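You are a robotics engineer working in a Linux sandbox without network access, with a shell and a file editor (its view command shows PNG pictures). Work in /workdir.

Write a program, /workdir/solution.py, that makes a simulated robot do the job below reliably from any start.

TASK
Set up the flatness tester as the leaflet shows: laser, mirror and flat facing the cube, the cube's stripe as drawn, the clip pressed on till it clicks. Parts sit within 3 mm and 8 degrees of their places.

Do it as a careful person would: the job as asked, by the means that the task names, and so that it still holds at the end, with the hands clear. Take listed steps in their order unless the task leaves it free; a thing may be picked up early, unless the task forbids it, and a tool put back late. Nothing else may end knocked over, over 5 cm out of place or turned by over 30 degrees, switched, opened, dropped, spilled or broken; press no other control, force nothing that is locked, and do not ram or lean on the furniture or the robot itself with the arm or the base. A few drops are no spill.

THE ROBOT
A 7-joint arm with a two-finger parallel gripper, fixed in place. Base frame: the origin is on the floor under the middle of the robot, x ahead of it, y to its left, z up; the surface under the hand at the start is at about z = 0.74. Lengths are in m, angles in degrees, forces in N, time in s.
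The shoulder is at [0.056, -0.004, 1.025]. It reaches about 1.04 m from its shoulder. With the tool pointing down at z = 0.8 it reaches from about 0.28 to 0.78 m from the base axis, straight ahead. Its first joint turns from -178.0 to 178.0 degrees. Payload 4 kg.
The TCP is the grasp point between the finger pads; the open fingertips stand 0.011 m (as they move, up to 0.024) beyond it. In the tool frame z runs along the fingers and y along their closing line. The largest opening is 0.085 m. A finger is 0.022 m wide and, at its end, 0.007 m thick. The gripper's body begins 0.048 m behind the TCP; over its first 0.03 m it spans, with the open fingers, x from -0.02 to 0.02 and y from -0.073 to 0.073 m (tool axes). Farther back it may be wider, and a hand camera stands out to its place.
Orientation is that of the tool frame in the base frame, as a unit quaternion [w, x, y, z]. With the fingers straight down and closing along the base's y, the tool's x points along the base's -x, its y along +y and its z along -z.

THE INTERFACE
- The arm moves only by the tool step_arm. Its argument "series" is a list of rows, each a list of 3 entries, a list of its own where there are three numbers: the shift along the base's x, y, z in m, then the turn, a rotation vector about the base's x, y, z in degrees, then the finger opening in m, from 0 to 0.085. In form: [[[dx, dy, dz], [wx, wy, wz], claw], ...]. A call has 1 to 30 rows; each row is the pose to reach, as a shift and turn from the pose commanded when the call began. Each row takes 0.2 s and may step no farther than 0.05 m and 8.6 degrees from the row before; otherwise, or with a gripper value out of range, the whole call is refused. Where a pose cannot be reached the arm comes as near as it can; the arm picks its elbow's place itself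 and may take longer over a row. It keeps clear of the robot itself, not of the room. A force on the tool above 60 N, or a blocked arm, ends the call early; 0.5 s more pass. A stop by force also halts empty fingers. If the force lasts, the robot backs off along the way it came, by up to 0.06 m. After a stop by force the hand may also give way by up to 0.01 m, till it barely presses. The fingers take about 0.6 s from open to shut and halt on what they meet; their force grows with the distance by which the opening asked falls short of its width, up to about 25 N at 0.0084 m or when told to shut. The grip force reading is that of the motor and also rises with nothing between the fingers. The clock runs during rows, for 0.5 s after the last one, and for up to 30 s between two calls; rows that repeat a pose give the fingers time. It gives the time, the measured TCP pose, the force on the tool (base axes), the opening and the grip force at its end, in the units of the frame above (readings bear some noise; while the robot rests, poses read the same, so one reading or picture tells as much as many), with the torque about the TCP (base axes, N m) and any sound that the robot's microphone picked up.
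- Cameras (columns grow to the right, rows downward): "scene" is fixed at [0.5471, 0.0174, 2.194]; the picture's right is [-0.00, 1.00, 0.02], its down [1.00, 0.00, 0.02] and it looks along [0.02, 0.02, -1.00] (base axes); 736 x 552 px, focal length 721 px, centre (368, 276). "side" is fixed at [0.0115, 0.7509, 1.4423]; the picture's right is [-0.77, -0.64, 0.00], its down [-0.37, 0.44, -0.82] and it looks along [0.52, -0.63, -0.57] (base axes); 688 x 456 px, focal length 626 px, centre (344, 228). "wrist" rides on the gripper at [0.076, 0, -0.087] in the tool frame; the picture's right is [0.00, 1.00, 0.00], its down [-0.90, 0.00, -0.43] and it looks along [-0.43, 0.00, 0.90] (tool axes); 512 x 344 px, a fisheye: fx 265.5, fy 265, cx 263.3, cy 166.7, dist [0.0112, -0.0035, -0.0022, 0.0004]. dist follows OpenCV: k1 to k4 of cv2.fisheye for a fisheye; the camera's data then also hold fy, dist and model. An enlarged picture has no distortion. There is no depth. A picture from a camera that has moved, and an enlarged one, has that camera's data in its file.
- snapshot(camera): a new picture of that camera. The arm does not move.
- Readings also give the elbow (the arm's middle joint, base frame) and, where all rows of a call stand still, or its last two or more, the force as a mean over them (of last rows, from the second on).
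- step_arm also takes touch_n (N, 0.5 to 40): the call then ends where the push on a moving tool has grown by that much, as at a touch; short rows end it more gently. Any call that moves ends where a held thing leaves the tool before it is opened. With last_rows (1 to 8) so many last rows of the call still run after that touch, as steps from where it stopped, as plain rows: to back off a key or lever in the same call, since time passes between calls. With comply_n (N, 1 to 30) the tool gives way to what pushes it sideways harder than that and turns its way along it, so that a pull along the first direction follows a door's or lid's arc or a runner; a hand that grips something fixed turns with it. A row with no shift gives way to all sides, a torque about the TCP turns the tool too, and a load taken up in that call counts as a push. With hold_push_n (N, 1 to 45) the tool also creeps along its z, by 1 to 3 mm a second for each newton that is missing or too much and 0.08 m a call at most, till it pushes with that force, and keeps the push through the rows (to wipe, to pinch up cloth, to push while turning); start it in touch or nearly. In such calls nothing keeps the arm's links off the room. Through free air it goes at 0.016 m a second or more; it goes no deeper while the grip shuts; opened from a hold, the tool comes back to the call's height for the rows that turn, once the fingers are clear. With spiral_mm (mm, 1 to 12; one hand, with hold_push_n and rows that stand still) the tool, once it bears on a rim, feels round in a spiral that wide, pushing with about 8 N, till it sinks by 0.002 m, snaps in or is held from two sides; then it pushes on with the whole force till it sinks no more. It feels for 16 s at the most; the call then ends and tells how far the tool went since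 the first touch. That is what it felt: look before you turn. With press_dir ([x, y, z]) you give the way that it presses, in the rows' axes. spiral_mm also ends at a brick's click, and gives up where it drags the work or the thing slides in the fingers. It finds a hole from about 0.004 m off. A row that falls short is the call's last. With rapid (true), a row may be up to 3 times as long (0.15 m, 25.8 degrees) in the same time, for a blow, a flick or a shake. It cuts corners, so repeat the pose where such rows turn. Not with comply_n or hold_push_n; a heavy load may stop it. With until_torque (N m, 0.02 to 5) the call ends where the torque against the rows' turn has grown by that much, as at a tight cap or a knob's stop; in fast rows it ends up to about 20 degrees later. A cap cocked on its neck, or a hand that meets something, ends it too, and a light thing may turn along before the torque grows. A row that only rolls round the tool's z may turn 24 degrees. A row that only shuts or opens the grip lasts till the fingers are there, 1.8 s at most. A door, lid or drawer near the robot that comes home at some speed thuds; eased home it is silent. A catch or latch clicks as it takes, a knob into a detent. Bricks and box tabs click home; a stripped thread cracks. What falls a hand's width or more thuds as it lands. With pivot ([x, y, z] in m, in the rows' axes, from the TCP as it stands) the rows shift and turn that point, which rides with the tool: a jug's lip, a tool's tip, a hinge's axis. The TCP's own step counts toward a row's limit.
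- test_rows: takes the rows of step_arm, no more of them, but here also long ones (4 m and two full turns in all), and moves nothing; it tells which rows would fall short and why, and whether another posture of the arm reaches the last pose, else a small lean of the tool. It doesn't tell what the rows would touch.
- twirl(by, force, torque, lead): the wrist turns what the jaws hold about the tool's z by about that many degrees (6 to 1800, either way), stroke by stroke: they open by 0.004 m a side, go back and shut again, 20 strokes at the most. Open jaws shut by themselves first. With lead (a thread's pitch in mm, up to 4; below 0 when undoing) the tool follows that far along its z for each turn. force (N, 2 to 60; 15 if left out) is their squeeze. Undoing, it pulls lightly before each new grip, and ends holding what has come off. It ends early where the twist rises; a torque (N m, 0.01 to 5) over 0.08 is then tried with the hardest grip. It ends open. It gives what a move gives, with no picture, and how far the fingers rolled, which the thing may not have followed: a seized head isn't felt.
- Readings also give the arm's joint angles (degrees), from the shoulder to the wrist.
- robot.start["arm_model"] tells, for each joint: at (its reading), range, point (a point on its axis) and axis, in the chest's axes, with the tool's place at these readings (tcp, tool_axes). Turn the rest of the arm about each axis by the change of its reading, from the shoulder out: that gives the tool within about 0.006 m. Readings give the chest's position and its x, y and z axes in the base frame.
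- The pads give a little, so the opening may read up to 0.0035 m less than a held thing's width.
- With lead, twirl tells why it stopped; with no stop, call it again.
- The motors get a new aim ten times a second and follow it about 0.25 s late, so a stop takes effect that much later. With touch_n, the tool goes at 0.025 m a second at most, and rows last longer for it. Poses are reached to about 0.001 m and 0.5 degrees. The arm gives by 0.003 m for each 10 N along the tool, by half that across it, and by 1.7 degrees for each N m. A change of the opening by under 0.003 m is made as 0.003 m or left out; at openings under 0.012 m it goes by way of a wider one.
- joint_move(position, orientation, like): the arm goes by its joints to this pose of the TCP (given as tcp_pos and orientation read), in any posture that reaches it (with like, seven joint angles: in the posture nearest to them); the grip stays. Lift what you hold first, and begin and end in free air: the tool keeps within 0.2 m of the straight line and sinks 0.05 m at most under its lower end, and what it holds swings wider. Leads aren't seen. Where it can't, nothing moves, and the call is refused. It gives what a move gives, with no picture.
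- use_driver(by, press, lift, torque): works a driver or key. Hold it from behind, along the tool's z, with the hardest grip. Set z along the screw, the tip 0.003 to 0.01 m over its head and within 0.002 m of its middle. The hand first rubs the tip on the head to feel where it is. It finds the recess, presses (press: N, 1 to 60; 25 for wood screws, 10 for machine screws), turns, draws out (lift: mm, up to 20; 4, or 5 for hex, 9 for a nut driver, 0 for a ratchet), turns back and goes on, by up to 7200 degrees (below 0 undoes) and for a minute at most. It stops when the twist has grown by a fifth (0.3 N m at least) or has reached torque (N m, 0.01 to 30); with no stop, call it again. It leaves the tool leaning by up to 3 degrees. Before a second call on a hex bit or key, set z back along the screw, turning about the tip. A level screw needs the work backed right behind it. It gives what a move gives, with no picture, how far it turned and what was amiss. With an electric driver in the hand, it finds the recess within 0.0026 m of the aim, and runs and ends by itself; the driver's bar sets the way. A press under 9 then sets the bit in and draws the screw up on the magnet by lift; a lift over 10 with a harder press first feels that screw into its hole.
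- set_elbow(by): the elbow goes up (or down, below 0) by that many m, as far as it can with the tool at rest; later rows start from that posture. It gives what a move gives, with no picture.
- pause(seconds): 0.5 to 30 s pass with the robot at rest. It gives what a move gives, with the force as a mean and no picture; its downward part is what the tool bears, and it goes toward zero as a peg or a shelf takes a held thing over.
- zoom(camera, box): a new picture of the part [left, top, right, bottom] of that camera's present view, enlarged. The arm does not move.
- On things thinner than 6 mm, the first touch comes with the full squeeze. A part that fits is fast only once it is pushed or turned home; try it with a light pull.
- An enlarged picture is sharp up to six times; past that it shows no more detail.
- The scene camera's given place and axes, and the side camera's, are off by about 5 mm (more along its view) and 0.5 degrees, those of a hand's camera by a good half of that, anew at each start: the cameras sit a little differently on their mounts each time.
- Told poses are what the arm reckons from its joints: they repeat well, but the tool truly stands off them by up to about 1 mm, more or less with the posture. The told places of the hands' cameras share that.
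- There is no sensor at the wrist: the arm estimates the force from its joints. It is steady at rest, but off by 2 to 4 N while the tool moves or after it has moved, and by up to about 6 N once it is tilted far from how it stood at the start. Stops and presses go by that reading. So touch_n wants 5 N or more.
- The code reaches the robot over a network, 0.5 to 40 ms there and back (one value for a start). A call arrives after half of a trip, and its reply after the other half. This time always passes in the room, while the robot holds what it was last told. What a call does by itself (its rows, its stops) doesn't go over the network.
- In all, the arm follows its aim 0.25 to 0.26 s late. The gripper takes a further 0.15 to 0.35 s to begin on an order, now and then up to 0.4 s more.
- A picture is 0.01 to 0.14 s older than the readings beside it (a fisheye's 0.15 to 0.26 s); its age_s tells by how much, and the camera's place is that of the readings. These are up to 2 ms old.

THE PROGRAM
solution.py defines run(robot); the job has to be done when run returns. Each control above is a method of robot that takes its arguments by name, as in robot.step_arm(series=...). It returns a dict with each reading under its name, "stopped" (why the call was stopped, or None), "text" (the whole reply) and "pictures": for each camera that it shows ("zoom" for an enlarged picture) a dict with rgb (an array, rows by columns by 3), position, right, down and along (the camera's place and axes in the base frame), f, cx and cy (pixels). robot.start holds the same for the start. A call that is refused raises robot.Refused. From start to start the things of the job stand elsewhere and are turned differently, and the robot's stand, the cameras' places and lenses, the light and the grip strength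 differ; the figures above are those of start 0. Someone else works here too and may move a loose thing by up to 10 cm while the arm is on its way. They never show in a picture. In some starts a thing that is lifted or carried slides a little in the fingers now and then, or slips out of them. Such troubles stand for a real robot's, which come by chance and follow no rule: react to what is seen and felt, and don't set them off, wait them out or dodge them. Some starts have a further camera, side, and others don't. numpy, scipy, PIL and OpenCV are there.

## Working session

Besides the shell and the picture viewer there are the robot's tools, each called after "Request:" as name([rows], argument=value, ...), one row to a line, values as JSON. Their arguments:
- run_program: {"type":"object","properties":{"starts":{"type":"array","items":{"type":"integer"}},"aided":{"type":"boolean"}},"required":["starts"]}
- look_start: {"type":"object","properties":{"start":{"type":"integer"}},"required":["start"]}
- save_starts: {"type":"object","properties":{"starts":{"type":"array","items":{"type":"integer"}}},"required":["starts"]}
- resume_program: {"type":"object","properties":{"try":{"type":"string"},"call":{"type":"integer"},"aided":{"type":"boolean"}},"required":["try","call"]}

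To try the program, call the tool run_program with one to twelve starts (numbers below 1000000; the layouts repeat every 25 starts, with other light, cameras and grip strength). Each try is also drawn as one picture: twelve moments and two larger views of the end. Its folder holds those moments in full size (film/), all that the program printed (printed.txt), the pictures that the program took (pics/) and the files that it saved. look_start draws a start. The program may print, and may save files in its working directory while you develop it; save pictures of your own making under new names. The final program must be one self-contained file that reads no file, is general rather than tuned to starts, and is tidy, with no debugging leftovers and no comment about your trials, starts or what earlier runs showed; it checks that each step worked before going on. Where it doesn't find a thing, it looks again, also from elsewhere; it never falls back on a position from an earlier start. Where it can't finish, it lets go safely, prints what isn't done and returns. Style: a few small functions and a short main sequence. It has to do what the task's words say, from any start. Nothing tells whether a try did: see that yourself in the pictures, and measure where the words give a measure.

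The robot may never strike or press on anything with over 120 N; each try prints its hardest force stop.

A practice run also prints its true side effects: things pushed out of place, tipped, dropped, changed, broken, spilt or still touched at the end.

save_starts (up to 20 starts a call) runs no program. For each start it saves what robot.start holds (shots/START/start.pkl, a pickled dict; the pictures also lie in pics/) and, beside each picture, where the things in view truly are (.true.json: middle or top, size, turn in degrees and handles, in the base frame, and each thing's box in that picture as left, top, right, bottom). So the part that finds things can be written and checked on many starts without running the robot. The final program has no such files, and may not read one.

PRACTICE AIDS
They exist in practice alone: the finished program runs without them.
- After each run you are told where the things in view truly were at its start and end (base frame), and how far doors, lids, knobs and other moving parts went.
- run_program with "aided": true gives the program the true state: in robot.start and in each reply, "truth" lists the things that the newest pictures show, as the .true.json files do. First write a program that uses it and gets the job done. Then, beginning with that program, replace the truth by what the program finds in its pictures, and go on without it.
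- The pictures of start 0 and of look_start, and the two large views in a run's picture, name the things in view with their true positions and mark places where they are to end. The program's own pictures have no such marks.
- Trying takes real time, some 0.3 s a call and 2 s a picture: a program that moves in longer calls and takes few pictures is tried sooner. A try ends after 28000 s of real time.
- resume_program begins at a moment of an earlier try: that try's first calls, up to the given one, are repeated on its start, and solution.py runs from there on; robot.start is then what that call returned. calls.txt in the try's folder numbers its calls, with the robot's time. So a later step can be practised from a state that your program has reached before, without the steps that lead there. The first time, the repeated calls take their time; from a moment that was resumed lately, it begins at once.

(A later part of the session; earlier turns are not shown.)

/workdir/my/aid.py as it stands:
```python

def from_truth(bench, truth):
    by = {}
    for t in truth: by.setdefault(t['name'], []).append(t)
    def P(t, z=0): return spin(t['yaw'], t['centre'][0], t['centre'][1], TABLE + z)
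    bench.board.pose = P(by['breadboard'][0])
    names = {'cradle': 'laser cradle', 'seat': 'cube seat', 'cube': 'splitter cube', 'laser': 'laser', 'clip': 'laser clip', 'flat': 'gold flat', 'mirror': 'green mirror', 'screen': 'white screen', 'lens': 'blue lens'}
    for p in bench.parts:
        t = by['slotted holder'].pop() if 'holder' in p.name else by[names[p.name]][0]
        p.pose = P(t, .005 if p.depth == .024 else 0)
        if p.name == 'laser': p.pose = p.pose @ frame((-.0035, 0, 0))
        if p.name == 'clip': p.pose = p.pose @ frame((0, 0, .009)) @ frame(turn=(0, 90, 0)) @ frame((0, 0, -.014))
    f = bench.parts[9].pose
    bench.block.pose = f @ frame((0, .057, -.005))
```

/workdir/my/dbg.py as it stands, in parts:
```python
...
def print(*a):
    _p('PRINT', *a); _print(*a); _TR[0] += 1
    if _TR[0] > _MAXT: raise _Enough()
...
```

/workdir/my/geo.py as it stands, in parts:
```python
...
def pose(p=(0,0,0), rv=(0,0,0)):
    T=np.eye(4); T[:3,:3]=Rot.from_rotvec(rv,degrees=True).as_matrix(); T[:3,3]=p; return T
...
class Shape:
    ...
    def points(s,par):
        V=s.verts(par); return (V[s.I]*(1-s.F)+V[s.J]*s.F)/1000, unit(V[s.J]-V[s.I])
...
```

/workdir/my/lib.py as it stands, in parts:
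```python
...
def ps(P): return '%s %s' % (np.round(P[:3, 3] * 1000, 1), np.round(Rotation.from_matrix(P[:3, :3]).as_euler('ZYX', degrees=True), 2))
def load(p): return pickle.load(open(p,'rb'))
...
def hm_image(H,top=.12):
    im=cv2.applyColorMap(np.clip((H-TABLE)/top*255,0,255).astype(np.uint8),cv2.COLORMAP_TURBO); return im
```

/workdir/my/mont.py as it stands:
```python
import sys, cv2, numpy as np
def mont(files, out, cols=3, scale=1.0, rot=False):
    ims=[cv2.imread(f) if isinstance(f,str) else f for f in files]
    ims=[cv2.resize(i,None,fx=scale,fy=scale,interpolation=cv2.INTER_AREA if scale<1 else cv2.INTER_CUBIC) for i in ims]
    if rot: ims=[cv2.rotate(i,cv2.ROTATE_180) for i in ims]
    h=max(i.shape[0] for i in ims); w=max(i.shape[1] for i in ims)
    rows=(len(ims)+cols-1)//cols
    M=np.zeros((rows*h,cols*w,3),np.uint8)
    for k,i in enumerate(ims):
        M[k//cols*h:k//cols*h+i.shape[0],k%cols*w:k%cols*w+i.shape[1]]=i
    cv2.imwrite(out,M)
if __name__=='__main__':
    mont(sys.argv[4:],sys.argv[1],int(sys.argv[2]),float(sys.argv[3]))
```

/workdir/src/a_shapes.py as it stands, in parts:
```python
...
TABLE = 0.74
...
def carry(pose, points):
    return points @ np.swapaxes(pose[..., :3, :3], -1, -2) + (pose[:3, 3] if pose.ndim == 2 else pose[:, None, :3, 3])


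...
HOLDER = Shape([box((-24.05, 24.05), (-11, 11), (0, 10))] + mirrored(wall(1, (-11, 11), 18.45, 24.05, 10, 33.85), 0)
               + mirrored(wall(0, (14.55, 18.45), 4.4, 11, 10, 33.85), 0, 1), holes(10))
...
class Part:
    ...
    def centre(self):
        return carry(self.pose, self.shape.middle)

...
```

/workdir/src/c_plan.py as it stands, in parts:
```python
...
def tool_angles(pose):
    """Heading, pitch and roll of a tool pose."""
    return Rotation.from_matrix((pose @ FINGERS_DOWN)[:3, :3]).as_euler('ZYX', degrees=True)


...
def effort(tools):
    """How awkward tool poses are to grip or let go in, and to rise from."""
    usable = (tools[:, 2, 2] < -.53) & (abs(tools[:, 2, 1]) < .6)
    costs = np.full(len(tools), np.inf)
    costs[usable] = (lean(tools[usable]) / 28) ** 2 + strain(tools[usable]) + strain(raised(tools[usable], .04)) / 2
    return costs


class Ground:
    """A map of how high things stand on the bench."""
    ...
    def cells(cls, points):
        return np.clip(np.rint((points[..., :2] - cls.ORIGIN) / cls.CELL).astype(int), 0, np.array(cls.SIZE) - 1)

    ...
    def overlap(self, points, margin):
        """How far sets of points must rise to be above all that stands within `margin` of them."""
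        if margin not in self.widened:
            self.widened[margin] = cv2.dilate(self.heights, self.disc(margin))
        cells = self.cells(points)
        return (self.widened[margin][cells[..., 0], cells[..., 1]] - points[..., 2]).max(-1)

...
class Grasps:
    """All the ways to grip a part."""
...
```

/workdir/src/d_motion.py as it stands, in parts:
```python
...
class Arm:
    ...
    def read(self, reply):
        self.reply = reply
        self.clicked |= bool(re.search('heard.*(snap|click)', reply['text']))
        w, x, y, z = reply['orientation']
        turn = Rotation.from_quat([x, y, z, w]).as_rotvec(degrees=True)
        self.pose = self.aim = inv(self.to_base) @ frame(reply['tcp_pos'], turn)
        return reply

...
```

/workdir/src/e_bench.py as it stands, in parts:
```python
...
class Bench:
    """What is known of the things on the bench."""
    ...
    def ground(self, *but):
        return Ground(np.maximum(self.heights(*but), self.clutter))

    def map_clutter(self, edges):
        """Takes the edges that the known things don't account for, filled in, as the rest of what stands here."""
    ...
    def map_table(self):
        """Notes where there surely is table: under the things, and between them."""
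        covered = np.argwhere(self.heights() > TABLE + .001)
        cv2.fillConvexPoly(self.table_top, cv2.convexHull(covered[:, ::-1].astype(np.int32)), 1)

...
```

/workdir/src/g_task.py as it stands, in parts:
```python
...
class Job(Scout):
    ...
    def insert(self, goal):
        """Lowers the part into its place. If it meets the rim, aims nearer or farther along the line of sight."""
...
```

Request:
run_program(starts=[47,39,147])

```text
start 47: the program ran to its end; ended at 787 s after 355 calls; force stops 0; side effects: none; picture: runs/028_start47/film.png
truly, at the start (base frame, m): breadboard middle [0.406, -0.563, 0.752], turned -137.0 degrees; slotted holder middle [-0.022, -0.628, 0.757], turned -92.0 degrees; gold flat middle [0.201, -0.671, 0.768], turned -154.0 degrees; slotted holder middle [0.088, -0.494, 0.757], turned -32.0 degrees; blue lens middle [0.218, -0.705, 0.768], turned -154.0 degrees; slotted holder middle [0.349, -0.849, 0.757], turned 96.0 degrees; white screen middle [0.234, -0.74, 0.768], turned -154.0 degrees; slotted holder middle [0.124, -0.604, 0.757], turned -123.0 degrees; green mirror middle [0.251, -0.774, 0.768], turned -154.0 degrees; cube seat middle [0.174, -0.486, 0.753], turned -77.0 degrees; splitter cube middle [0.546, -0.388, 0.752], turned 156.0 degrees; laser cradle middle [0.303, -0.398, 0.756], turned -179.0 degrees; laser middle [0.667, -0.356, 0.752], turned 142.0 degrees; laser clip middle [0.303, -0.311, 0.749], turned 139.0 degrees; green plug middle [0.494, -0.122, 0.747], turned -45.0 degrees; blue plug middle [0.527, -0.156, 0.747], turned -45.0 degrees
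truly, at the end (base frame, m): breadboard middle [0.406, -0.563, 0.752], turned -137.0 degrees; slotted holder middle [0.336, -0.533, 0.773], turned -137.0 degrees; gold flat middle [0.201, -0.671, 0.768], turned -154.0 degrees; slotted holder middle [0.326, -0.637, 0.773], turned 133.0 degrees; blue lens middle [0.218, -0.705, 0.768], turned -154.0 degrees; slotted holder middle [0.349, -0.849, 0.757], turned 96.0 degrees; white screen middle [0.234, -0.74, 0.768], turned -154.0 degrees; slotted holder middle [0.432, -0.635, 0.773], turned 43.0 degrees; green mirror middle [0.251, -0.774, 0.768], turned -154.0 degrees; cube seat middle [0.384, -0.584, 0.769], turned -136.0 degrees; splitter cube middle [0.384, -0.584, 0.788], turned 43.0 degrees; laser cradle middle [0.477, -0.496, 0.772], turned -136.0 degrees; laser middle [0.475, -0.498, 0.788], turned -136.0 degrees; laser clip middle [0.477, -0.496, 0.79], turned 44.0 degrees; slotted block middle [0.226, -0.722, 0.749], turned -154.0 degrees; master disk middle [0.088, -0.852, 0.765], turned 45.0 degrees
Looking again: there is no room to grip the lens holder
Looking again: there is no room to grip the lens holder
Looking again: there is no room to grip the lens holder
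Looking again: there is no room to grip the lens holder
Looking again: there is no room to grip the lens holder
Looking again: there is no room to grip the lens holder
enough

start 39: the program ran to its end; ended at 817 s after 401 calls; force stops 0; side effects: none; picture: runs/028_start39/film.png
truly, at the start (base frame, m): breadboard middle [0.626, 0.076, 0.752], turned -89.0 degrees; slotted holder middle [0.814, -0.197, 0.757], turned 169.0 degrees; gold flat middle [0.61, -0.16, 0.768], turned -121.0 degrees; slotted holder middle [0.458, -0.093, 0.757], turned -79.0 degrees; blue lens middle [0.642, -0.18, 0.768], turned -121.0 degrees; slotted holder middle [0.351, -0.129, 0.757], turned 151.0 degrees; white screen middle [0.675, -0.2, 0.768], turned -121.0 degrees; slotted holder middle [0.525, -0.189, 0.757], turned 145.0 degrees; green mirror middle [0.707, -0.219, 0.768], turned -121.0 degrees; cube seat middle [0.763, 0.303, 0.753], turned -91.0 degrees; splitter cube middle [0.309, 0.182, 0.752], turned 146.0 degrees; laser cradle middle [0.474, 0.172, 0.756], turned -40.0 degrees; laser middle [0.432, 0.07, 0.752], turned 125.0 degrees; laser clip middle [0.61, 0.326, 0.749], turned -116.0 degrees; blue plug middle [0.433, 0.413, 0.747], turned 0.0 degrees; green plug middle [0.386, 0.413, 0.747], turned 0.0 degrees
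truly, at the end (base frame, m): breadboard middle [0.626, 0.076, 0.752], turned -89.0 degrees; slotted holder middle [0.626, 0.109, 0.773], turned -179.0 degrees; gold flat middle [0.697, 0.046, 0.789], turned -89.0 degrees; slotted holder middle [0.627, -0.032, 0.773], turned -179.0 degrees; blue lens middle [0.626, 0.108, 0.789], turned 1.0 degrees; slotted holder middle [0.557, 0.044, 0.773], turned -89.0 degrees; white screen middle [0.557, 0.044, 0.789], turned -89.0 degrees; slotted holder middle [0.697, 0.047, 0.773], turned -89.0 degrees; green mirror middle [0.627, -0.033, 0.789], turned -179.0 degrees; cube seat middle [0.627, 0.046, 0.769], turned -89.0 degrees; splitter cube middle [0.627, 0.046, 0.788], turned 91.0 degrees; laser cradle middle [0.625, 0.174, 0.772], turned -89.0 degrees; laser middle [0.625, 0.171, 0.788], turned -89.0 degrees; laser clip middle [0.625, 0.174, 0.79], turned -89.0 degrees; slotted block middle [0.659, -0.19, 0.749], turned -121.0 degrees; leaflet middle [0.859, 0.048, 0.873], turned -93.0 degrees
The flatness tester is set up.

start 147: the program ran to its end; ended at 784 s after 355 calls; force stops 0; side effects: none; picture: runs/028_start147/film.png
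truly, at the start (base frame, m): breadboard middle [0.406, -0.563, 0.752], turned -137.0 degrees; slotted holder middle [-0.022, -0.628, 0.757], turned -92.0 degrees; gold flat middle [0.201, -0.671, 0.768], turned -154.0 degrees; slotted holder middle [0.088, -0.494, 0.757], turned -32.0 degrees; blue lens middle [0.218, -0.705, 0.768], turned -154.0 degrees; slotted holder middle [0.349, -0.848, 0.757], turned 96.0 degrees; white screen middle [0.235, -0.74, 0.768], turned -154.0 degrees; slotted holder middle [0.124, -0.604, 0.757], turned -123.0 degrees; green mirror middle [0.251, -0.774, 0.768], turned -154.0 degrees; cube seat middle [0.174, -0.486, 0.753], turned -77.0 degrees; splitter cube middle [0.546, -0.388, 0.752], turned 156.0 degrees; laser cradle middle [0.304, -0.398, 0.756], turned -179.0 degrees; laser middle [0.667, -0.356, 0.752], turned 142.0 degrees; laser clip middle [0.303, -0.311, 0.749], turned 139.0 degrees; green plug middle [0.494, -0.122, 0.747], turned -45.0 degrees; blue plug middle [0.528, -0.156, 0.747], turned -45.0 degrees
truly, at the end (base frame, m): breadboard middle [0.406, -0.563, 0.752], turned -137.0 degrees; slotted holder middle [-0.022, -0.628, 0.757], turned -92.0 degrees; gold flat middle [0.201, -0.671, 0.768], turned -154.0 degrees; slotted holder middle [0.327, -0.637, 0.773], turned -47.0 degrees; blue lens middle [0.218, -0.705, 0.768], turned -154.0 degrees; slotted holder middle [0.349, -0.848, 0.757], turned 96.0 degrees; white screen middle [0.235, -0.74, 0.768], turned -154.0 degrees; slotted holder middle [0.432, -0.634, 0.773], turned 43.0 degrees; green mirror middle [0.251, -0.774, 0.768], turned -154.0 degrees; cube seat middle [0.384, -0.583, 0.769], turned -136.0 degrees; splitter cube middle [0.384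, -0.584, 0.788], turned 43.0 degrees; laser cradle middle [0.477, -0.496, 0.772], turned -137.0 degrees; laser middle [0.474, -0.498, 0.788], turned -137.0 degrees; laser clip middle [0.477, -0.496, 0.79], turned 43.0 degrees; disk rest middle [0.035, -0.75, 0.752], turned 45.0 degrees; disk rest middle [-0.004, -0.788, 0.752], turned 45.0 degrees
Looking again: the mirror holder is not in the hand as it was
Looking again: there is no room to grip the screen holder
Looking again: there is no room to grip the screen holder
Looking again: there is no room to grip the screen holder
Looking again: there is no room to grip the screen holder
Looking again: there is no room to grip the screen holder
enough
```

```bash
cd /workdir; ls runs/028_start47/*.pkl; cat > my/t41.py <<'E'
exec(open('/workdir/my/lib.py').read())
def bench_of(run,n):
    e=load(f'/workdir/runs/{run}/end.pkl'); s=load(f'/workdir/runs/{run}/survey{n}.pkl'); b=Bench()
    for p in (b.board,b.block,*b.parts): p.pose,p.last_seen,p.fitted=e[p.name]
    b.map_clutter(s['edges']); b.map_table(); return b,s
if __name__=='__main__':
    ims=[]
    for run,n in (('028_start47',1),('028_start47',2),('028_start147',1)):
        b,s=bench_of(run,n)
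        part=max((p for p in b.parts if p.shape is HOLDER),key=lambda p:norm(p.centre()[:2])); print(run,part.name,ps(part.pose))
        c=Ground.cells(part.centre())
        for H in (np.maximum(s['edges'],TABLE),b.ground().heights):
            ims.append(cv2.resize(hm_image(H,.2)[c[0]-110:c[0]+70,c[1]-90:c[1]+90][::-1,::-1],None,fx=2.3,fy=2.3,interpolation=cv2.INTER_NEAREST))
    mont(ims[0::2]+ims[1::2],'/workdir/my/m1.png',3)
E
python3 my/t41.py; ls runs/028_start47/ | grep HOLDER | head -20
```

```text
runs/028_start47/end.pkl
runs/028_start47/fits.pkl
runs/028_start47/survey1.pkl
runs/028_start47/survey2.pkl
028_start47 lens holder [ 940.9 -164.4  739.6] [-22.54   0.07   0.19]
028_start47 lens holder [ 940.9 -164.4  739.6] [-22.54   0.07   0.19]
028_start147 screen holder [956.2  -2.8 739.2] [-12.27   0.06   0.26]
f027_locate_HOLDER.jpg
f028_locate_HOLDER.jpg
f029_locate_HOLDER.jpg
f030_locate_HOLDER.jpg
f031_locate_HOLDER.jpg
f032_locate_HOLDER.jpg
f033_locate_HOLDER.jpg
f034_locate_HOLDER.jpg
f067_locate_HOLDER.jpg
f068_best_HOLDER.jpg
f069_best_HOLDER.jpg
f071_locate_HOLDER.jpg
f072_locate_HOLDER.jpg
f073_best_HOLDER.jpg
f074_best_HOLDER.jpg
f076_locate_HOLDER.jpg
f077_locate_HOLDER.jpg
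f078_best_HOLDER.jpg
f079_best_HOLDER.jpg
f081_locate_HOLDER.jpg
```

View /workdir/my/m1.png

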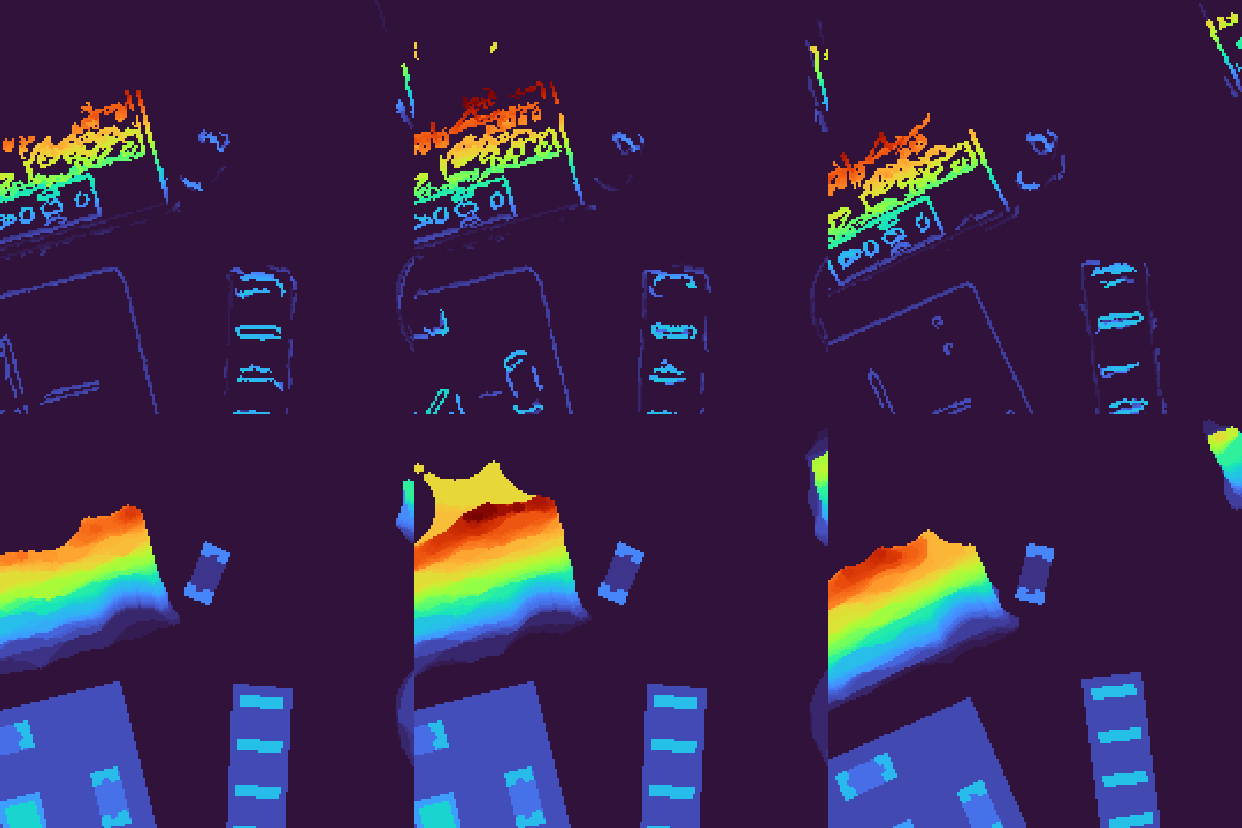

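View /workdir/runs/028_start47/film.png

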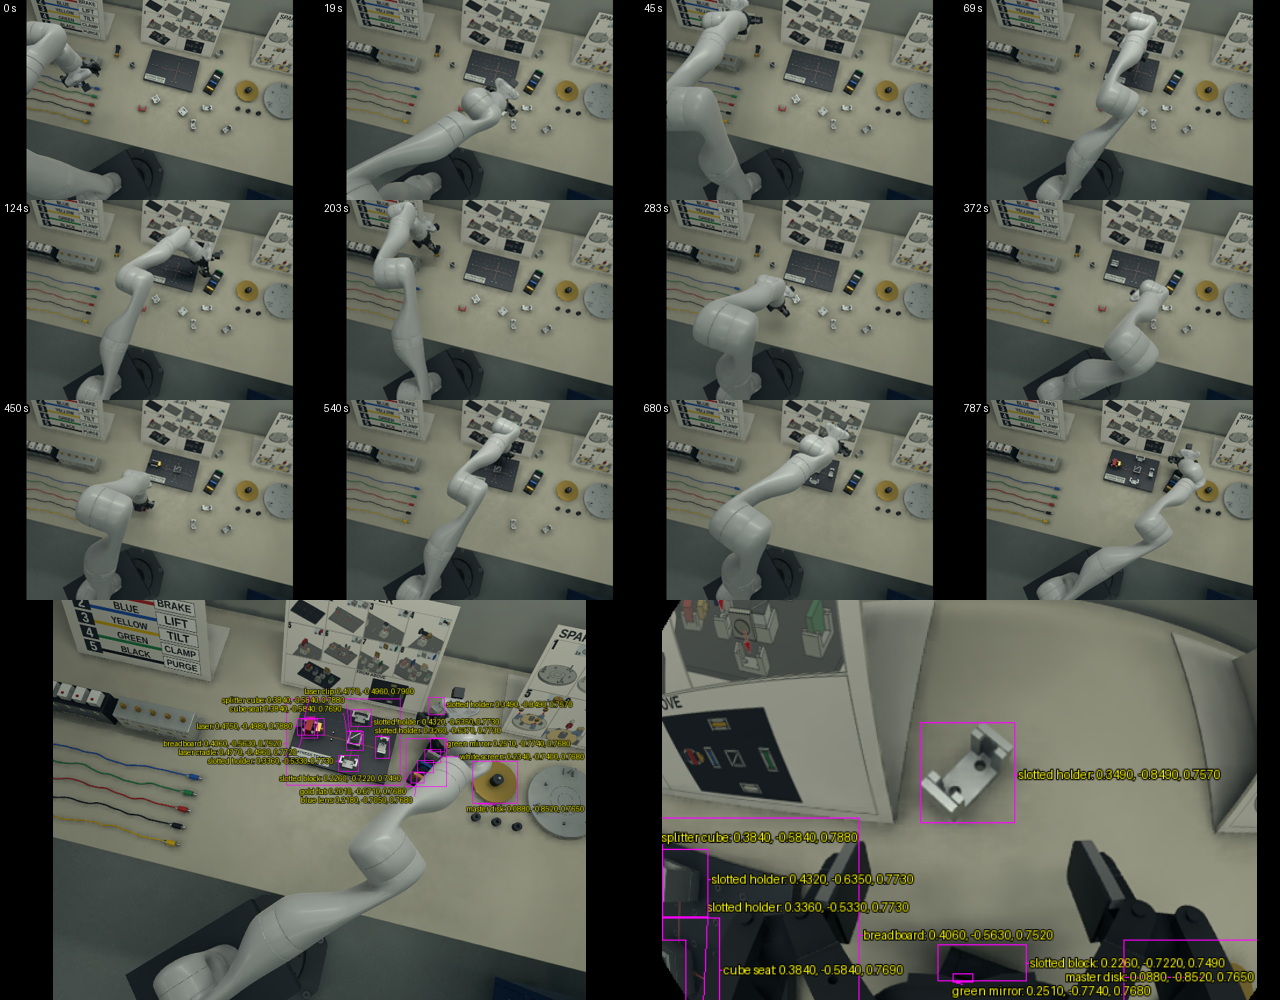

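```bash
cd /workdir; cat > my/t42.py <<'E'
__name__='x'
exec(open('/workdir/my/t41.py').read())
for run,n in (('028_start47',1),('028_start47',2),('028_start147',1),('028_start147',2)):
    b,s=bench_of(run,n)
    part=max((p for p in b.parts if p.shape is HOLDER),key=lambda p:norm(p.centre()[:2])); print(run,part.name,ps(part.pose))
    g=Grasps(part); gr=b.ground(part); tools=part.pose@g.poses; e=effort(tools); ok=np.flatnonzero(np.isfinite(e))
    print(len(tools),'grasps',len(ok),'in reach; axes',np.bincount(g.axes[ok]))
    res=[]
    for k in ok:
        pts=carry(tools[k],g.points[g.axes[k]]); gr.overlap(pts,.002); c=Ground.cells(pts); d=gr.widened[.002][c[:,0],c[:,1]]-pts[:,2]
        j=d.argmax(); res.append((d[j],k,g.points[g.axes[k]][j],pts[j],gr.overlap(pts,0)))
    res.sort(key=lambda r:r[0])
    for d,k,p,w,d0 in res[:6]: print('  overlap %.1f (%.1f) cost %.1f+%.1f'%(d*1000,d0*1000,g.costs[k],e[k]),'axis',g.axes[k],tool_angles(tools[k]).round(),'tcp',(g.poses[k][:3,3]*1000).round(),'hand pt',(p*1000).round(),'at',(w*1000).round())
E
python3 my/t42.py
```

```text
028_start47 lens holder [ 940.9 -164.4  739.6] [-22.54   0.07   0.19]
86624 grasps 1546 in reach; axes [   0 1546]
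  overlap 16.5 (12.2) cost 3.5+5.0 axis 1 [-23. -45.   0.] tcp [-24.   0.  47.] hand pt [11. 29. 10.] at [ 929. -128.  772.]
  overlap 16.5 (12.2) cost 3.5+5.0 axis 1 [157.  45.  -0.] tcp [-24.   0.  47.] hand pt [-11. -29.  10.] at [ 929. -128.  772.]
  overlap 17.9 (10.8) cost 3.6+5.0 axis 1 [-23. -45.   0.] tcp [-26.   0.  48.] hand pt [11. 29. 14.] at [ 930. -129.  770.]
  overlap 17.9 (10.8) cost 3.6+5.0 axis 1 [157.  45.  -0.] tcp [-26.   0.  48.] hand pt [-11. -29.  14.] at [ 930. -129.  770.]
  overlap 18.2 (17.7) cost 3.3+3.1 axis 1 [-23. -35.   0.] tcp [-33.   0.  43.] hand pt [ 2. 29. 14.] at [ 928. -128.  770.]
  overlap 18.2 (17.7) cost 3.3+1.6 axis 1 [157.  35.  -0.] tcp [-33.   0.  43.] hand pt [ -2. -29.  14.] at [ 928. -128.  770.]
028_start47 lens holder [ 940.9 -164.4  739.6] [-22.54   0.07   0.19]
86624 grasps 1546 in reach; axes [   0 1546]
  overlap 12.0 (6.0) cost 2.4+5.1 axis 1 [-23. -45.   0.] tcp [-27.   0.  44.] hand pt [-20.  49. -11.] at [ 940. -111.  806.]
  overlap 12.0 (6.0) cost 2.4+5.1 axis 1 [157.  45.  -0.] tcp [-27.   0.  44.] hand pt [ 20. -49. -11.] at [ 940. -111.  806.]
  overlap 13.8 (7.8) cost 3.6+5.0 axis 1 [-23. -45.   0.] tcp [-26.   0.  48.] hand pt [-20.  49. -11.] at [ 942. -112.  810.]
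  overlap 13.8 (7.8) cost 3.6+5.0 axis 1 [157.  45.  -0.] tcp [-26.   0.  48.] hand pt [ 20. -49. -11.] at [ 942. -112.  810.]
  overlap 14.9 (11.2) cost 3.3+3.1 axis 1 [-23. -35.   0.] tcp [-33.   0.  43.] hand pt [ 2. 29. 10.] at [ 925. -127.  773.]
  overlap 14.9 (11.2) cost 3.3+1.6 axis 1 [157.  35.  -0.] tcp [-33.   0.  43.] hand pt [ -2. -29.  10.] at [ 925. -127.  773.]
028_start147 screen holder [956.2  -2.8 739.2] [-12.27   0.06   0.26]
86624 grasps 1562 in reach; axes [   0 1562]
  overlap 17.1 (11.1) cost 3.6+5.0 axis 1 [-13. -45.   0.] tcp [-26.   0.  48.] hand pt [-20.  49. -11.] at [947.  49. 810.]
  overlap 17.1 (11.1) cost 3.6+5.0 axis 1 [167.  45.  -0.] tcp [-26.   0.  48.] hand pt [ 20. -49. -11.] at [947.  49. 810.]
  overlap 18.1 (15.2) cost 2.6+5.1 axis 1 [-13. -45.   0.] tcp [-28.   0.  45.] hand pt [11. 29. 14.] at [937.  31. 767.]
  overlap 18.1 (15.2) cost 2.6+5.1 axis 1 [167.  45.  -0.] tcp [-28.   0.  45.] hand pt [-11. -29.  14.] at [937.  31. 767.]
  overlap 18.4 (18.4) cost 2.8+4.0 axis 1 [-12. -40.   0.] tcp [-29.   0.  45.] hand pt [11. 29. 14.] at [935.  31. 767.]
  overlap 18.4 (18.4) cost 2.8+3.3 axis 1 [168.  40.  -0.] tcp [-29.   0.  45.] hand pt [-11. -29.  14.] at [935.  31. 767.]
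028_start147 screen holder [956.2  -2.8 739.2] [-12.27   0.06   0.26]
86624 grasps 1562 in reach; axes [   0 1562]
  overlap 18.2 (15.2) cost 2.6+5.1 axis 1 [-13. -45.   0.] tcp [-28.   0.  45.] hand pt [11. 29. 10.] at [934.  32. 770.]
  overlap 18.2 (15.2) cost 2.6+5.1 axis 1 [167.  45.  -0.] tcp [-28.   0.  45.] hand pt [-11. -29.  10.] at [934.  32. 770.]
  overlap 20.1 (20.1) cost 3.6+5.0 axis 1 [-13. -45.   0.] tcp [-26.   0.  48.] hand pt [-20.  49. -11.] at [947.  49. 810.]
  overlap 20.1 (20.1) cost 3.6+5.0 axis 1 [167.  45.  -0.] tcp [-26.   0.  48.] hand pt [ 20. -49. -11.] at [947.  49. 810.]
  overlap 21.5 (21.5) cost 3.5+5.0 axis 1 [-13. -45.   0.] tcp [-24.   0.  47.] hand pt [-20.  49. -11.] at [949.  49. 809.]
  overlap 21.5 (21.5) cost 3.5+5.0 axis 1 [167.  45.  -0.] tcp [-24.   0.  47.] hand pt [ 20. -49. -11.] at [949.  49. 809.]
```

```bash
cd /workdir; python3 - <<'E'
import json,glob
for s in (12,13,14,18,19,20,21,22,24):
    T=sum((json.load(open(f))['things'] for f in glob.glob(f'/workdir/shots/{s}/pics/*.true.json')),[])
    L=[t for t in T if t['name']=='leaflet']; print(s,{k:v for k,v in L[0].items() if k!='box'} if L else None)
E
grep -n "INSTALL\|plan\|PUSH" runs/028_start39/log.txt | cut -c1-230 | sed -n 11,24p; grep -l PUSH runs/*/log.txt
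```

```text
12 None
13 None
14 None
18 None
19 None
20 None
21 None
22 None
24 {'name': 'leaflet', 'centre': [0.861, -0.06, 0.873], 'size': [0.42, 0.193, 0.265], 'yaw': -89.0, 'tilt': 0, 'foot_top_z': [0.74, 1.005]}
324:[ 678] INSTALL flat holder
325:[ 679]  plan flat holder axis 0 costs 0.3 [('0.0', 0.0, [52.0, 0.0, -0.0]), ('0.0', 0.0, [179.0, -0.0, 0.0])] tcp [ 0.   0.  26.4] [698.3  20.5 756.9] [-91.5  -0.   -0. ] (True,)
348:[ 705] INSTALL mirror holder
349:[ 705]  plan mirror holder axis 0 costs 0.3 [('0.0', 0.0, [-172.0, -5.0, 0.0]), ('0.0', 0.0, [89.0, -5.0, -0.0])] tcp [ 0.   0.8 26.4] [626.3 -56.6 757.1] [178.5   0.    0. ] (True,)
372:[ 729] INSTALL screen holder
373:[ 729]  plan screen holder axis 0 costs 0.4 [('1.3', 0.0, [59.0, -20.0, -0.0]), ('0.5', 0.0, [178.0, -20.0, 0.0])] tcp [ 0.  -6.  33.4] [558.   22.5 756.7] [88.5  0.   0. ] (True,)
396:[ 754] INSTALL lens holder
397:[ 767]  plan: none
398:[ 767] PUSH lens holder
417:[ 806]  plan lens holder axis 1 costs 5.4 [('0.0', 1.2, [158.0, 5.0, 0.0]), ('0.0', 0.5, [178.0, 5.0, 0.0])] tcp [-30.7   0.   46.6] [630.1  85.  755.8] [-1.6 -0.  -0. ] (True,)
440:[ 829] INSTALL flat
441:[ 830]  plan flat axis 0 costs 1.2 [('0.0', 0.0, [146.0, 0.0, -0.0]), ('0.0', 0.5, [178.0, 0.0, -0.0])] tcp [ 0.   0.  52.2] [698.2  19.9 765.9] [-91.6   0.    0.2] (True,)
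464:[ 858] INSTALL mirror
465:[ 858]  plan mirror axis 0 costs 1.2 [('0.0', 0.0, [146.0, -0.0, -0.0]), ('0.0', 0.5, [88.0, 0.0, 0.0])] tcp [ 0.   0.  52.2] [626.  -56.  765.6] [178.1  -0.    0. ] (True,)
runs/017_start3/log.txt
runs/028_start147/log.txt
runs/028_start39/log.txt
runs/028_start47/log.txt
```

```bash
cd /workdir; sed -n 396,439p runs/028_start39/log.txt | cut -c1-215; python3 my/mont.py my/m1.png 3 0.55 $(ls runs/028_start39/f08[0-9]* | tail -9); ls runs/028_start39/f08[0-9]*
```

```text
[ 754] INSTALL lens holder
[ 767]  plan: none
[ 767] PUSH lens holder
[ 774]    mv2 [546.4  24.  847.2] [-180    0    0] e [-0.   0.1 -0.5] 0.1 F [-0.6, -1.2, -0.5] w0.0 J [ 4 36 -1 94  1 49 -4] t616  
[ 777]    mv16 [ 842.  -255.7  811.8] [145  18 -33] e [-0.1  0.  -0.1] 0.2 F [-1.7, 0.4, 1.5] w0.0 J [-29  76 -11  28 -24  59  10] t620  
[ 778]    mv9 [ 842.1 -255.6  772.2] [145  18 -33] e [0.  0.1 0.3] 0.2 F [-2.0, -0.7, 1.3] w0.0 J [-29  78 -12  29 -25  56  12] t622 {'touch_n': 8} 
[ 781]    mv13 [ 788.8 -233.8  772.7] [145  18 -33] e [ 0.3 -0.2  0.8] 0.2 F [-0.2, 0.6, 1.1] w0.0 J [-34  69 -16  54 -27  42  20] t626 {'touch_n': 10} 
[ 782]    mv2 [ 797.9 -237.2  772.4] [145  17 -33] e [-0.2  0.4 -0.3] 0.2 F [-2.7, 0.5, 0.9] w0.0 J [-33  70 -15  51 -26  44  19] t626  
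[ 783]    mv5 [ 798.2 -237.2  832.3] [145  18 -33] e [ 0.3 -0.  -0.1] 0.2 F [-1.6, 0.7, 0.2] w0.0 J [-32  65 -14  50 -26  49  15] t628  
[ 783] FIND lens holder
[ 783] LOOK_AROUND
[ 785]    mv20 [ 736.1 -123.3  900.8] [110  30   0] e [ 0.4 -0.3 -0.4] 0.3 F [-2.1, -0.5, 0.9] w85.1 J [ 15  53  25  60  10  59 -73] t633  
[ 789]    mv21 [ 674.7 -229.7  901.3] [-170   30    0] e [ 0.3 -0.4  0.1] 0.5 F [-0.9, -0.4, -0.1] w85.1 J [-38  42 -20  84  -9  32  45] t638  
[ 792]    mv14 [ 695.  -274.3  901.8] [-140   30    0] e [-0.3 -0.3  0.6] 0.2 F [-1.3, 0.0, 0.1] w85.1 J [-43  57 -25  54  -9  63  77] t641  
[ 797] IDENTIFY lens holder
[ 801]    mv18 [ 738.2 -196.4  828.4] [160  10   0] e [ 0.  -0.2  0.3] 0.1 F [-2.2, -0.8, 0.9] w85.1 J [-11  58   7  53  -6  59  -1] t648  
[ 802]  fit#85 locate HOLDER score 0.80/309 [ 763.5 -205.8  741.3] [-22.1  -0.3  -0.1] moved [ 1.9 -1.1  1.9] [-0.  -0.1 -0. ]
[ 804]    mv8 [ 740.4 -214.   830.1] [-160   10    0] e [0.3 0.3 0.1] 0.1 F [-0.9, -0.5, -1.0] w85.1 J [-20  62  -6  45  -2  66  40] t651  
[ 806]  fit#86 locate HOLDER score 0.74/311 [ 762.6 -205.1  741.4] [-22.   -0.3  -0. ] moved [-0.9  0.7  0.1] [ 0.1 -0.   0.1]
[ 806]  -> identify True [ 762.6 -205.1  741.4] [-22.   -0.3  -0. ] 
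[ 806]  -> find None [ 762.6 -205.1  741.4] [-22.   -0.3  -0. ] 
[ 806]  plan lens holder axis 1 costs 5.4 [('0.0', 1.2, [158.0, 5.0, 0.0]), ('0.0', 0.5, [178.0, 5.0, 0.0])] tcp [-30.7   0.   46.6] [630.1  85.  755.8] [-1.6 -0.  -0. ] (True,)
[ 806] PICK lens holder
[ 806] TAKE_HOLD lens holder
[ 808]    mv9 [ 734.  -193.2  807.8] [158   5   0] e [ 0.1  0.3 -0.7] 0.1 F [0.4, -0.6, -0.3] w31.7 J [-11  63   6  46  -6  66  -4] t654  
[ 809]  fit#87 locate HOLDER score 0.79/299 [ 762.3 -204.8  738.7] [-22.   -0.3  -0.1] moved [-0.3  0.3 -2.7] [-0.1  0.  -0. ]
[ 810]    mv2 [ 734.1 -193.3  808.3] [158   5   0] e [ 0.5 -0.2  0.5] 0.2 F [0.4, -0.6, -0.1] w31.7 J [-11  63   6  46  -6  66  -3] t655  
[ 811]    mv6 [ 733.7 -193.1  785. ] [158   6   0] e [ 0.1  0.1 -0.2] 0.3 F [-0.7, -0.6, 1.0] w31.7 J [-11  64   6  47  -6  63  -4] t657 {'touch_n': 10} 
[ 812]    mv2 [ 733.7 -193.1  785.3] [158   6   0] e [0.1 0.  0.2] 0.2 F [-0.8, -0.5, 1.1] w22.0 J [-11  64   6  47  -6  63  -4] t658  
[ 813]    mv3 [ 732.9 -192.9  804.3] [158   5   0] e [-0.8  0.2 -0.9] 0.1 F [-1.0, -1.3, -1.6] w22.0 J [-11  63   6  47  -6  65  -4] t659  
[ 813] INSERT
[ 817]    mv14 [599.9  86.1 838.3] [178   5   0] e [0.4 0.2 0. ] 0.2 F [-1.7, -0.2, -0.2] w22.0 J [ 13  41   2  88   0  46 -11] t662  
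[ 818] MEASURE_HELD
[ 819]  fit#88 best HOLDER score 0.78/307 [27.2 -0.4 47.7] [  0.   -5.3 179.8] moved [ 3.2 -0.5 -6.9] [-0.3 -0.1 -0.1]
[ 819]  fit#89 best HOLDER score 0.77/300 [27.2 -0.4 47.7] [  0.   -5.4 179.8] moved [ 3.2 -0.5 -6.9] [-0.3 -0.1 -0.1]
[ 819]  -> held True [27.2 -0.4 47.7] [  0.   -5.3 179.8]
[ 819]  fit#90 line_up BOARD_CLOSE score 0.68/115 [628.8  51.8 740.5] [-91.5  -0.    0. ] moved [-0.4 -0.2  0.6] [-0.  -0.   0.1]
[ 821]    mv3 [598.1  84.7 813.4] [178   5   0] e [-0.  -0.3 -0. ] 0.3 F [-1.1, -0.7, 0.5] w22.0 J [ 13  43   2  90   0  43 -10] t664  
[ 825]    mv8 [598.4  85.2 801.3] [178   5   0] e [0.2 0.2 1.4] 0.3 F [-2.0, -0.1, 3.1] w22.0 J [ 13  44   2  90   0  41 -10] t667 {'touch_n': 8} 
[ 825] RELEASE
[ 826]    mv2 [598.2  85.1 799.7] [178   5   0] e [-0.1  0.  -0.6] 0.2 F [-0.9, -0.2, 1.2] w32.8 J [ 13  44   2  90   0  41 -10] t668  
[ 827]    mv3 [597.6  85.3 823.8] [178   5   0] e [-0.6  0.1 -0.3] 0.1 F [-1.0, -0.5, -1.6] w32.8 J [ 13  42   2  90   0  44 -10] t669  
[ 827]    mv4 [618.4  84.8 848.7] [-180    0    0] e [0.7 0.  0.3] 0.4 F [-0.9, -1.3, -0.6] w32.8 J [11 45  1 77 -1 58 -8] t670  
[ 829]  fit#91 locate HOLDER score 0.87/348 [630.4  84.8 756.3] [-1.3 -0.2 -0. ] moved [ 0.7  0.  -0.2] [-0.  -0.2  0.1]
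runs/028_start39/f080_locate_HOLDER.jpg
runs/028_start39/f081_best_HOLDER.jpg
runs/028_start39/f082_best_HOLDER.jpg
runs/028_start39/f083_line_up_BOARD_CLOSE.jpg
runs/028_start39/f084_locate_HOLDER.jpg
runs/028_start39/f085_locate_HOLDER.jpg
runs/028_start39/f086_locate_HOLDER.jpg
runs/028_start39/f087_locate_HOLDER.jpg
runs/028_start39/f088_best_HOLDER.jpg
runs/028_start39/f089_best_HOLDER.jpg
```

```bash
cd /workdir; ls runs/028_start39/film; python3 - <<'E'
import cv2,glob,numpy as np,sys
sys.path.insert(0,'/workdir/my')
from mont import mont
out=[]
for r in ('028_start39','025_start14'):
    fs=sorted(glob.glob(f'/workdir/runs/{r}/film/*'))
    fs=[f for f in fs if 'wrist' not in f][:12]
    a=cv2.imread(fs[0],0)
    for k in (8,9,11):
        b=cv2.imread(fs[k],0); print(fs[k],b.shape)
        out.append(np.dstack([a,a,b])[:300,150:600])
mont(out,'/workdir/my/m1.png',3)
E
```

```text
00_0s.png
01_27s.png
02_54s.png
03_115s.png
04_149s.png
05_195s.png
06_311s.png
07_379s.png
08_468s.png
09_583s.png
10_688s.png
11_817s.png
/workdir/runs/028_start39/film/08_468s.png (400, 640)
/workdir/runs/028_start39/film/09_583s.png (400, 640)
/workdir/runs/028_start39/film/11_817s.png (400, 640)
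/workdir/runs/025_start14/film/08_517s.png (400, 640)
/workdir/runs/025_start14/film/09_643s.png (400, 640)
/workdir/runs/025_start14/film/11_992s.png (400, 640)
```

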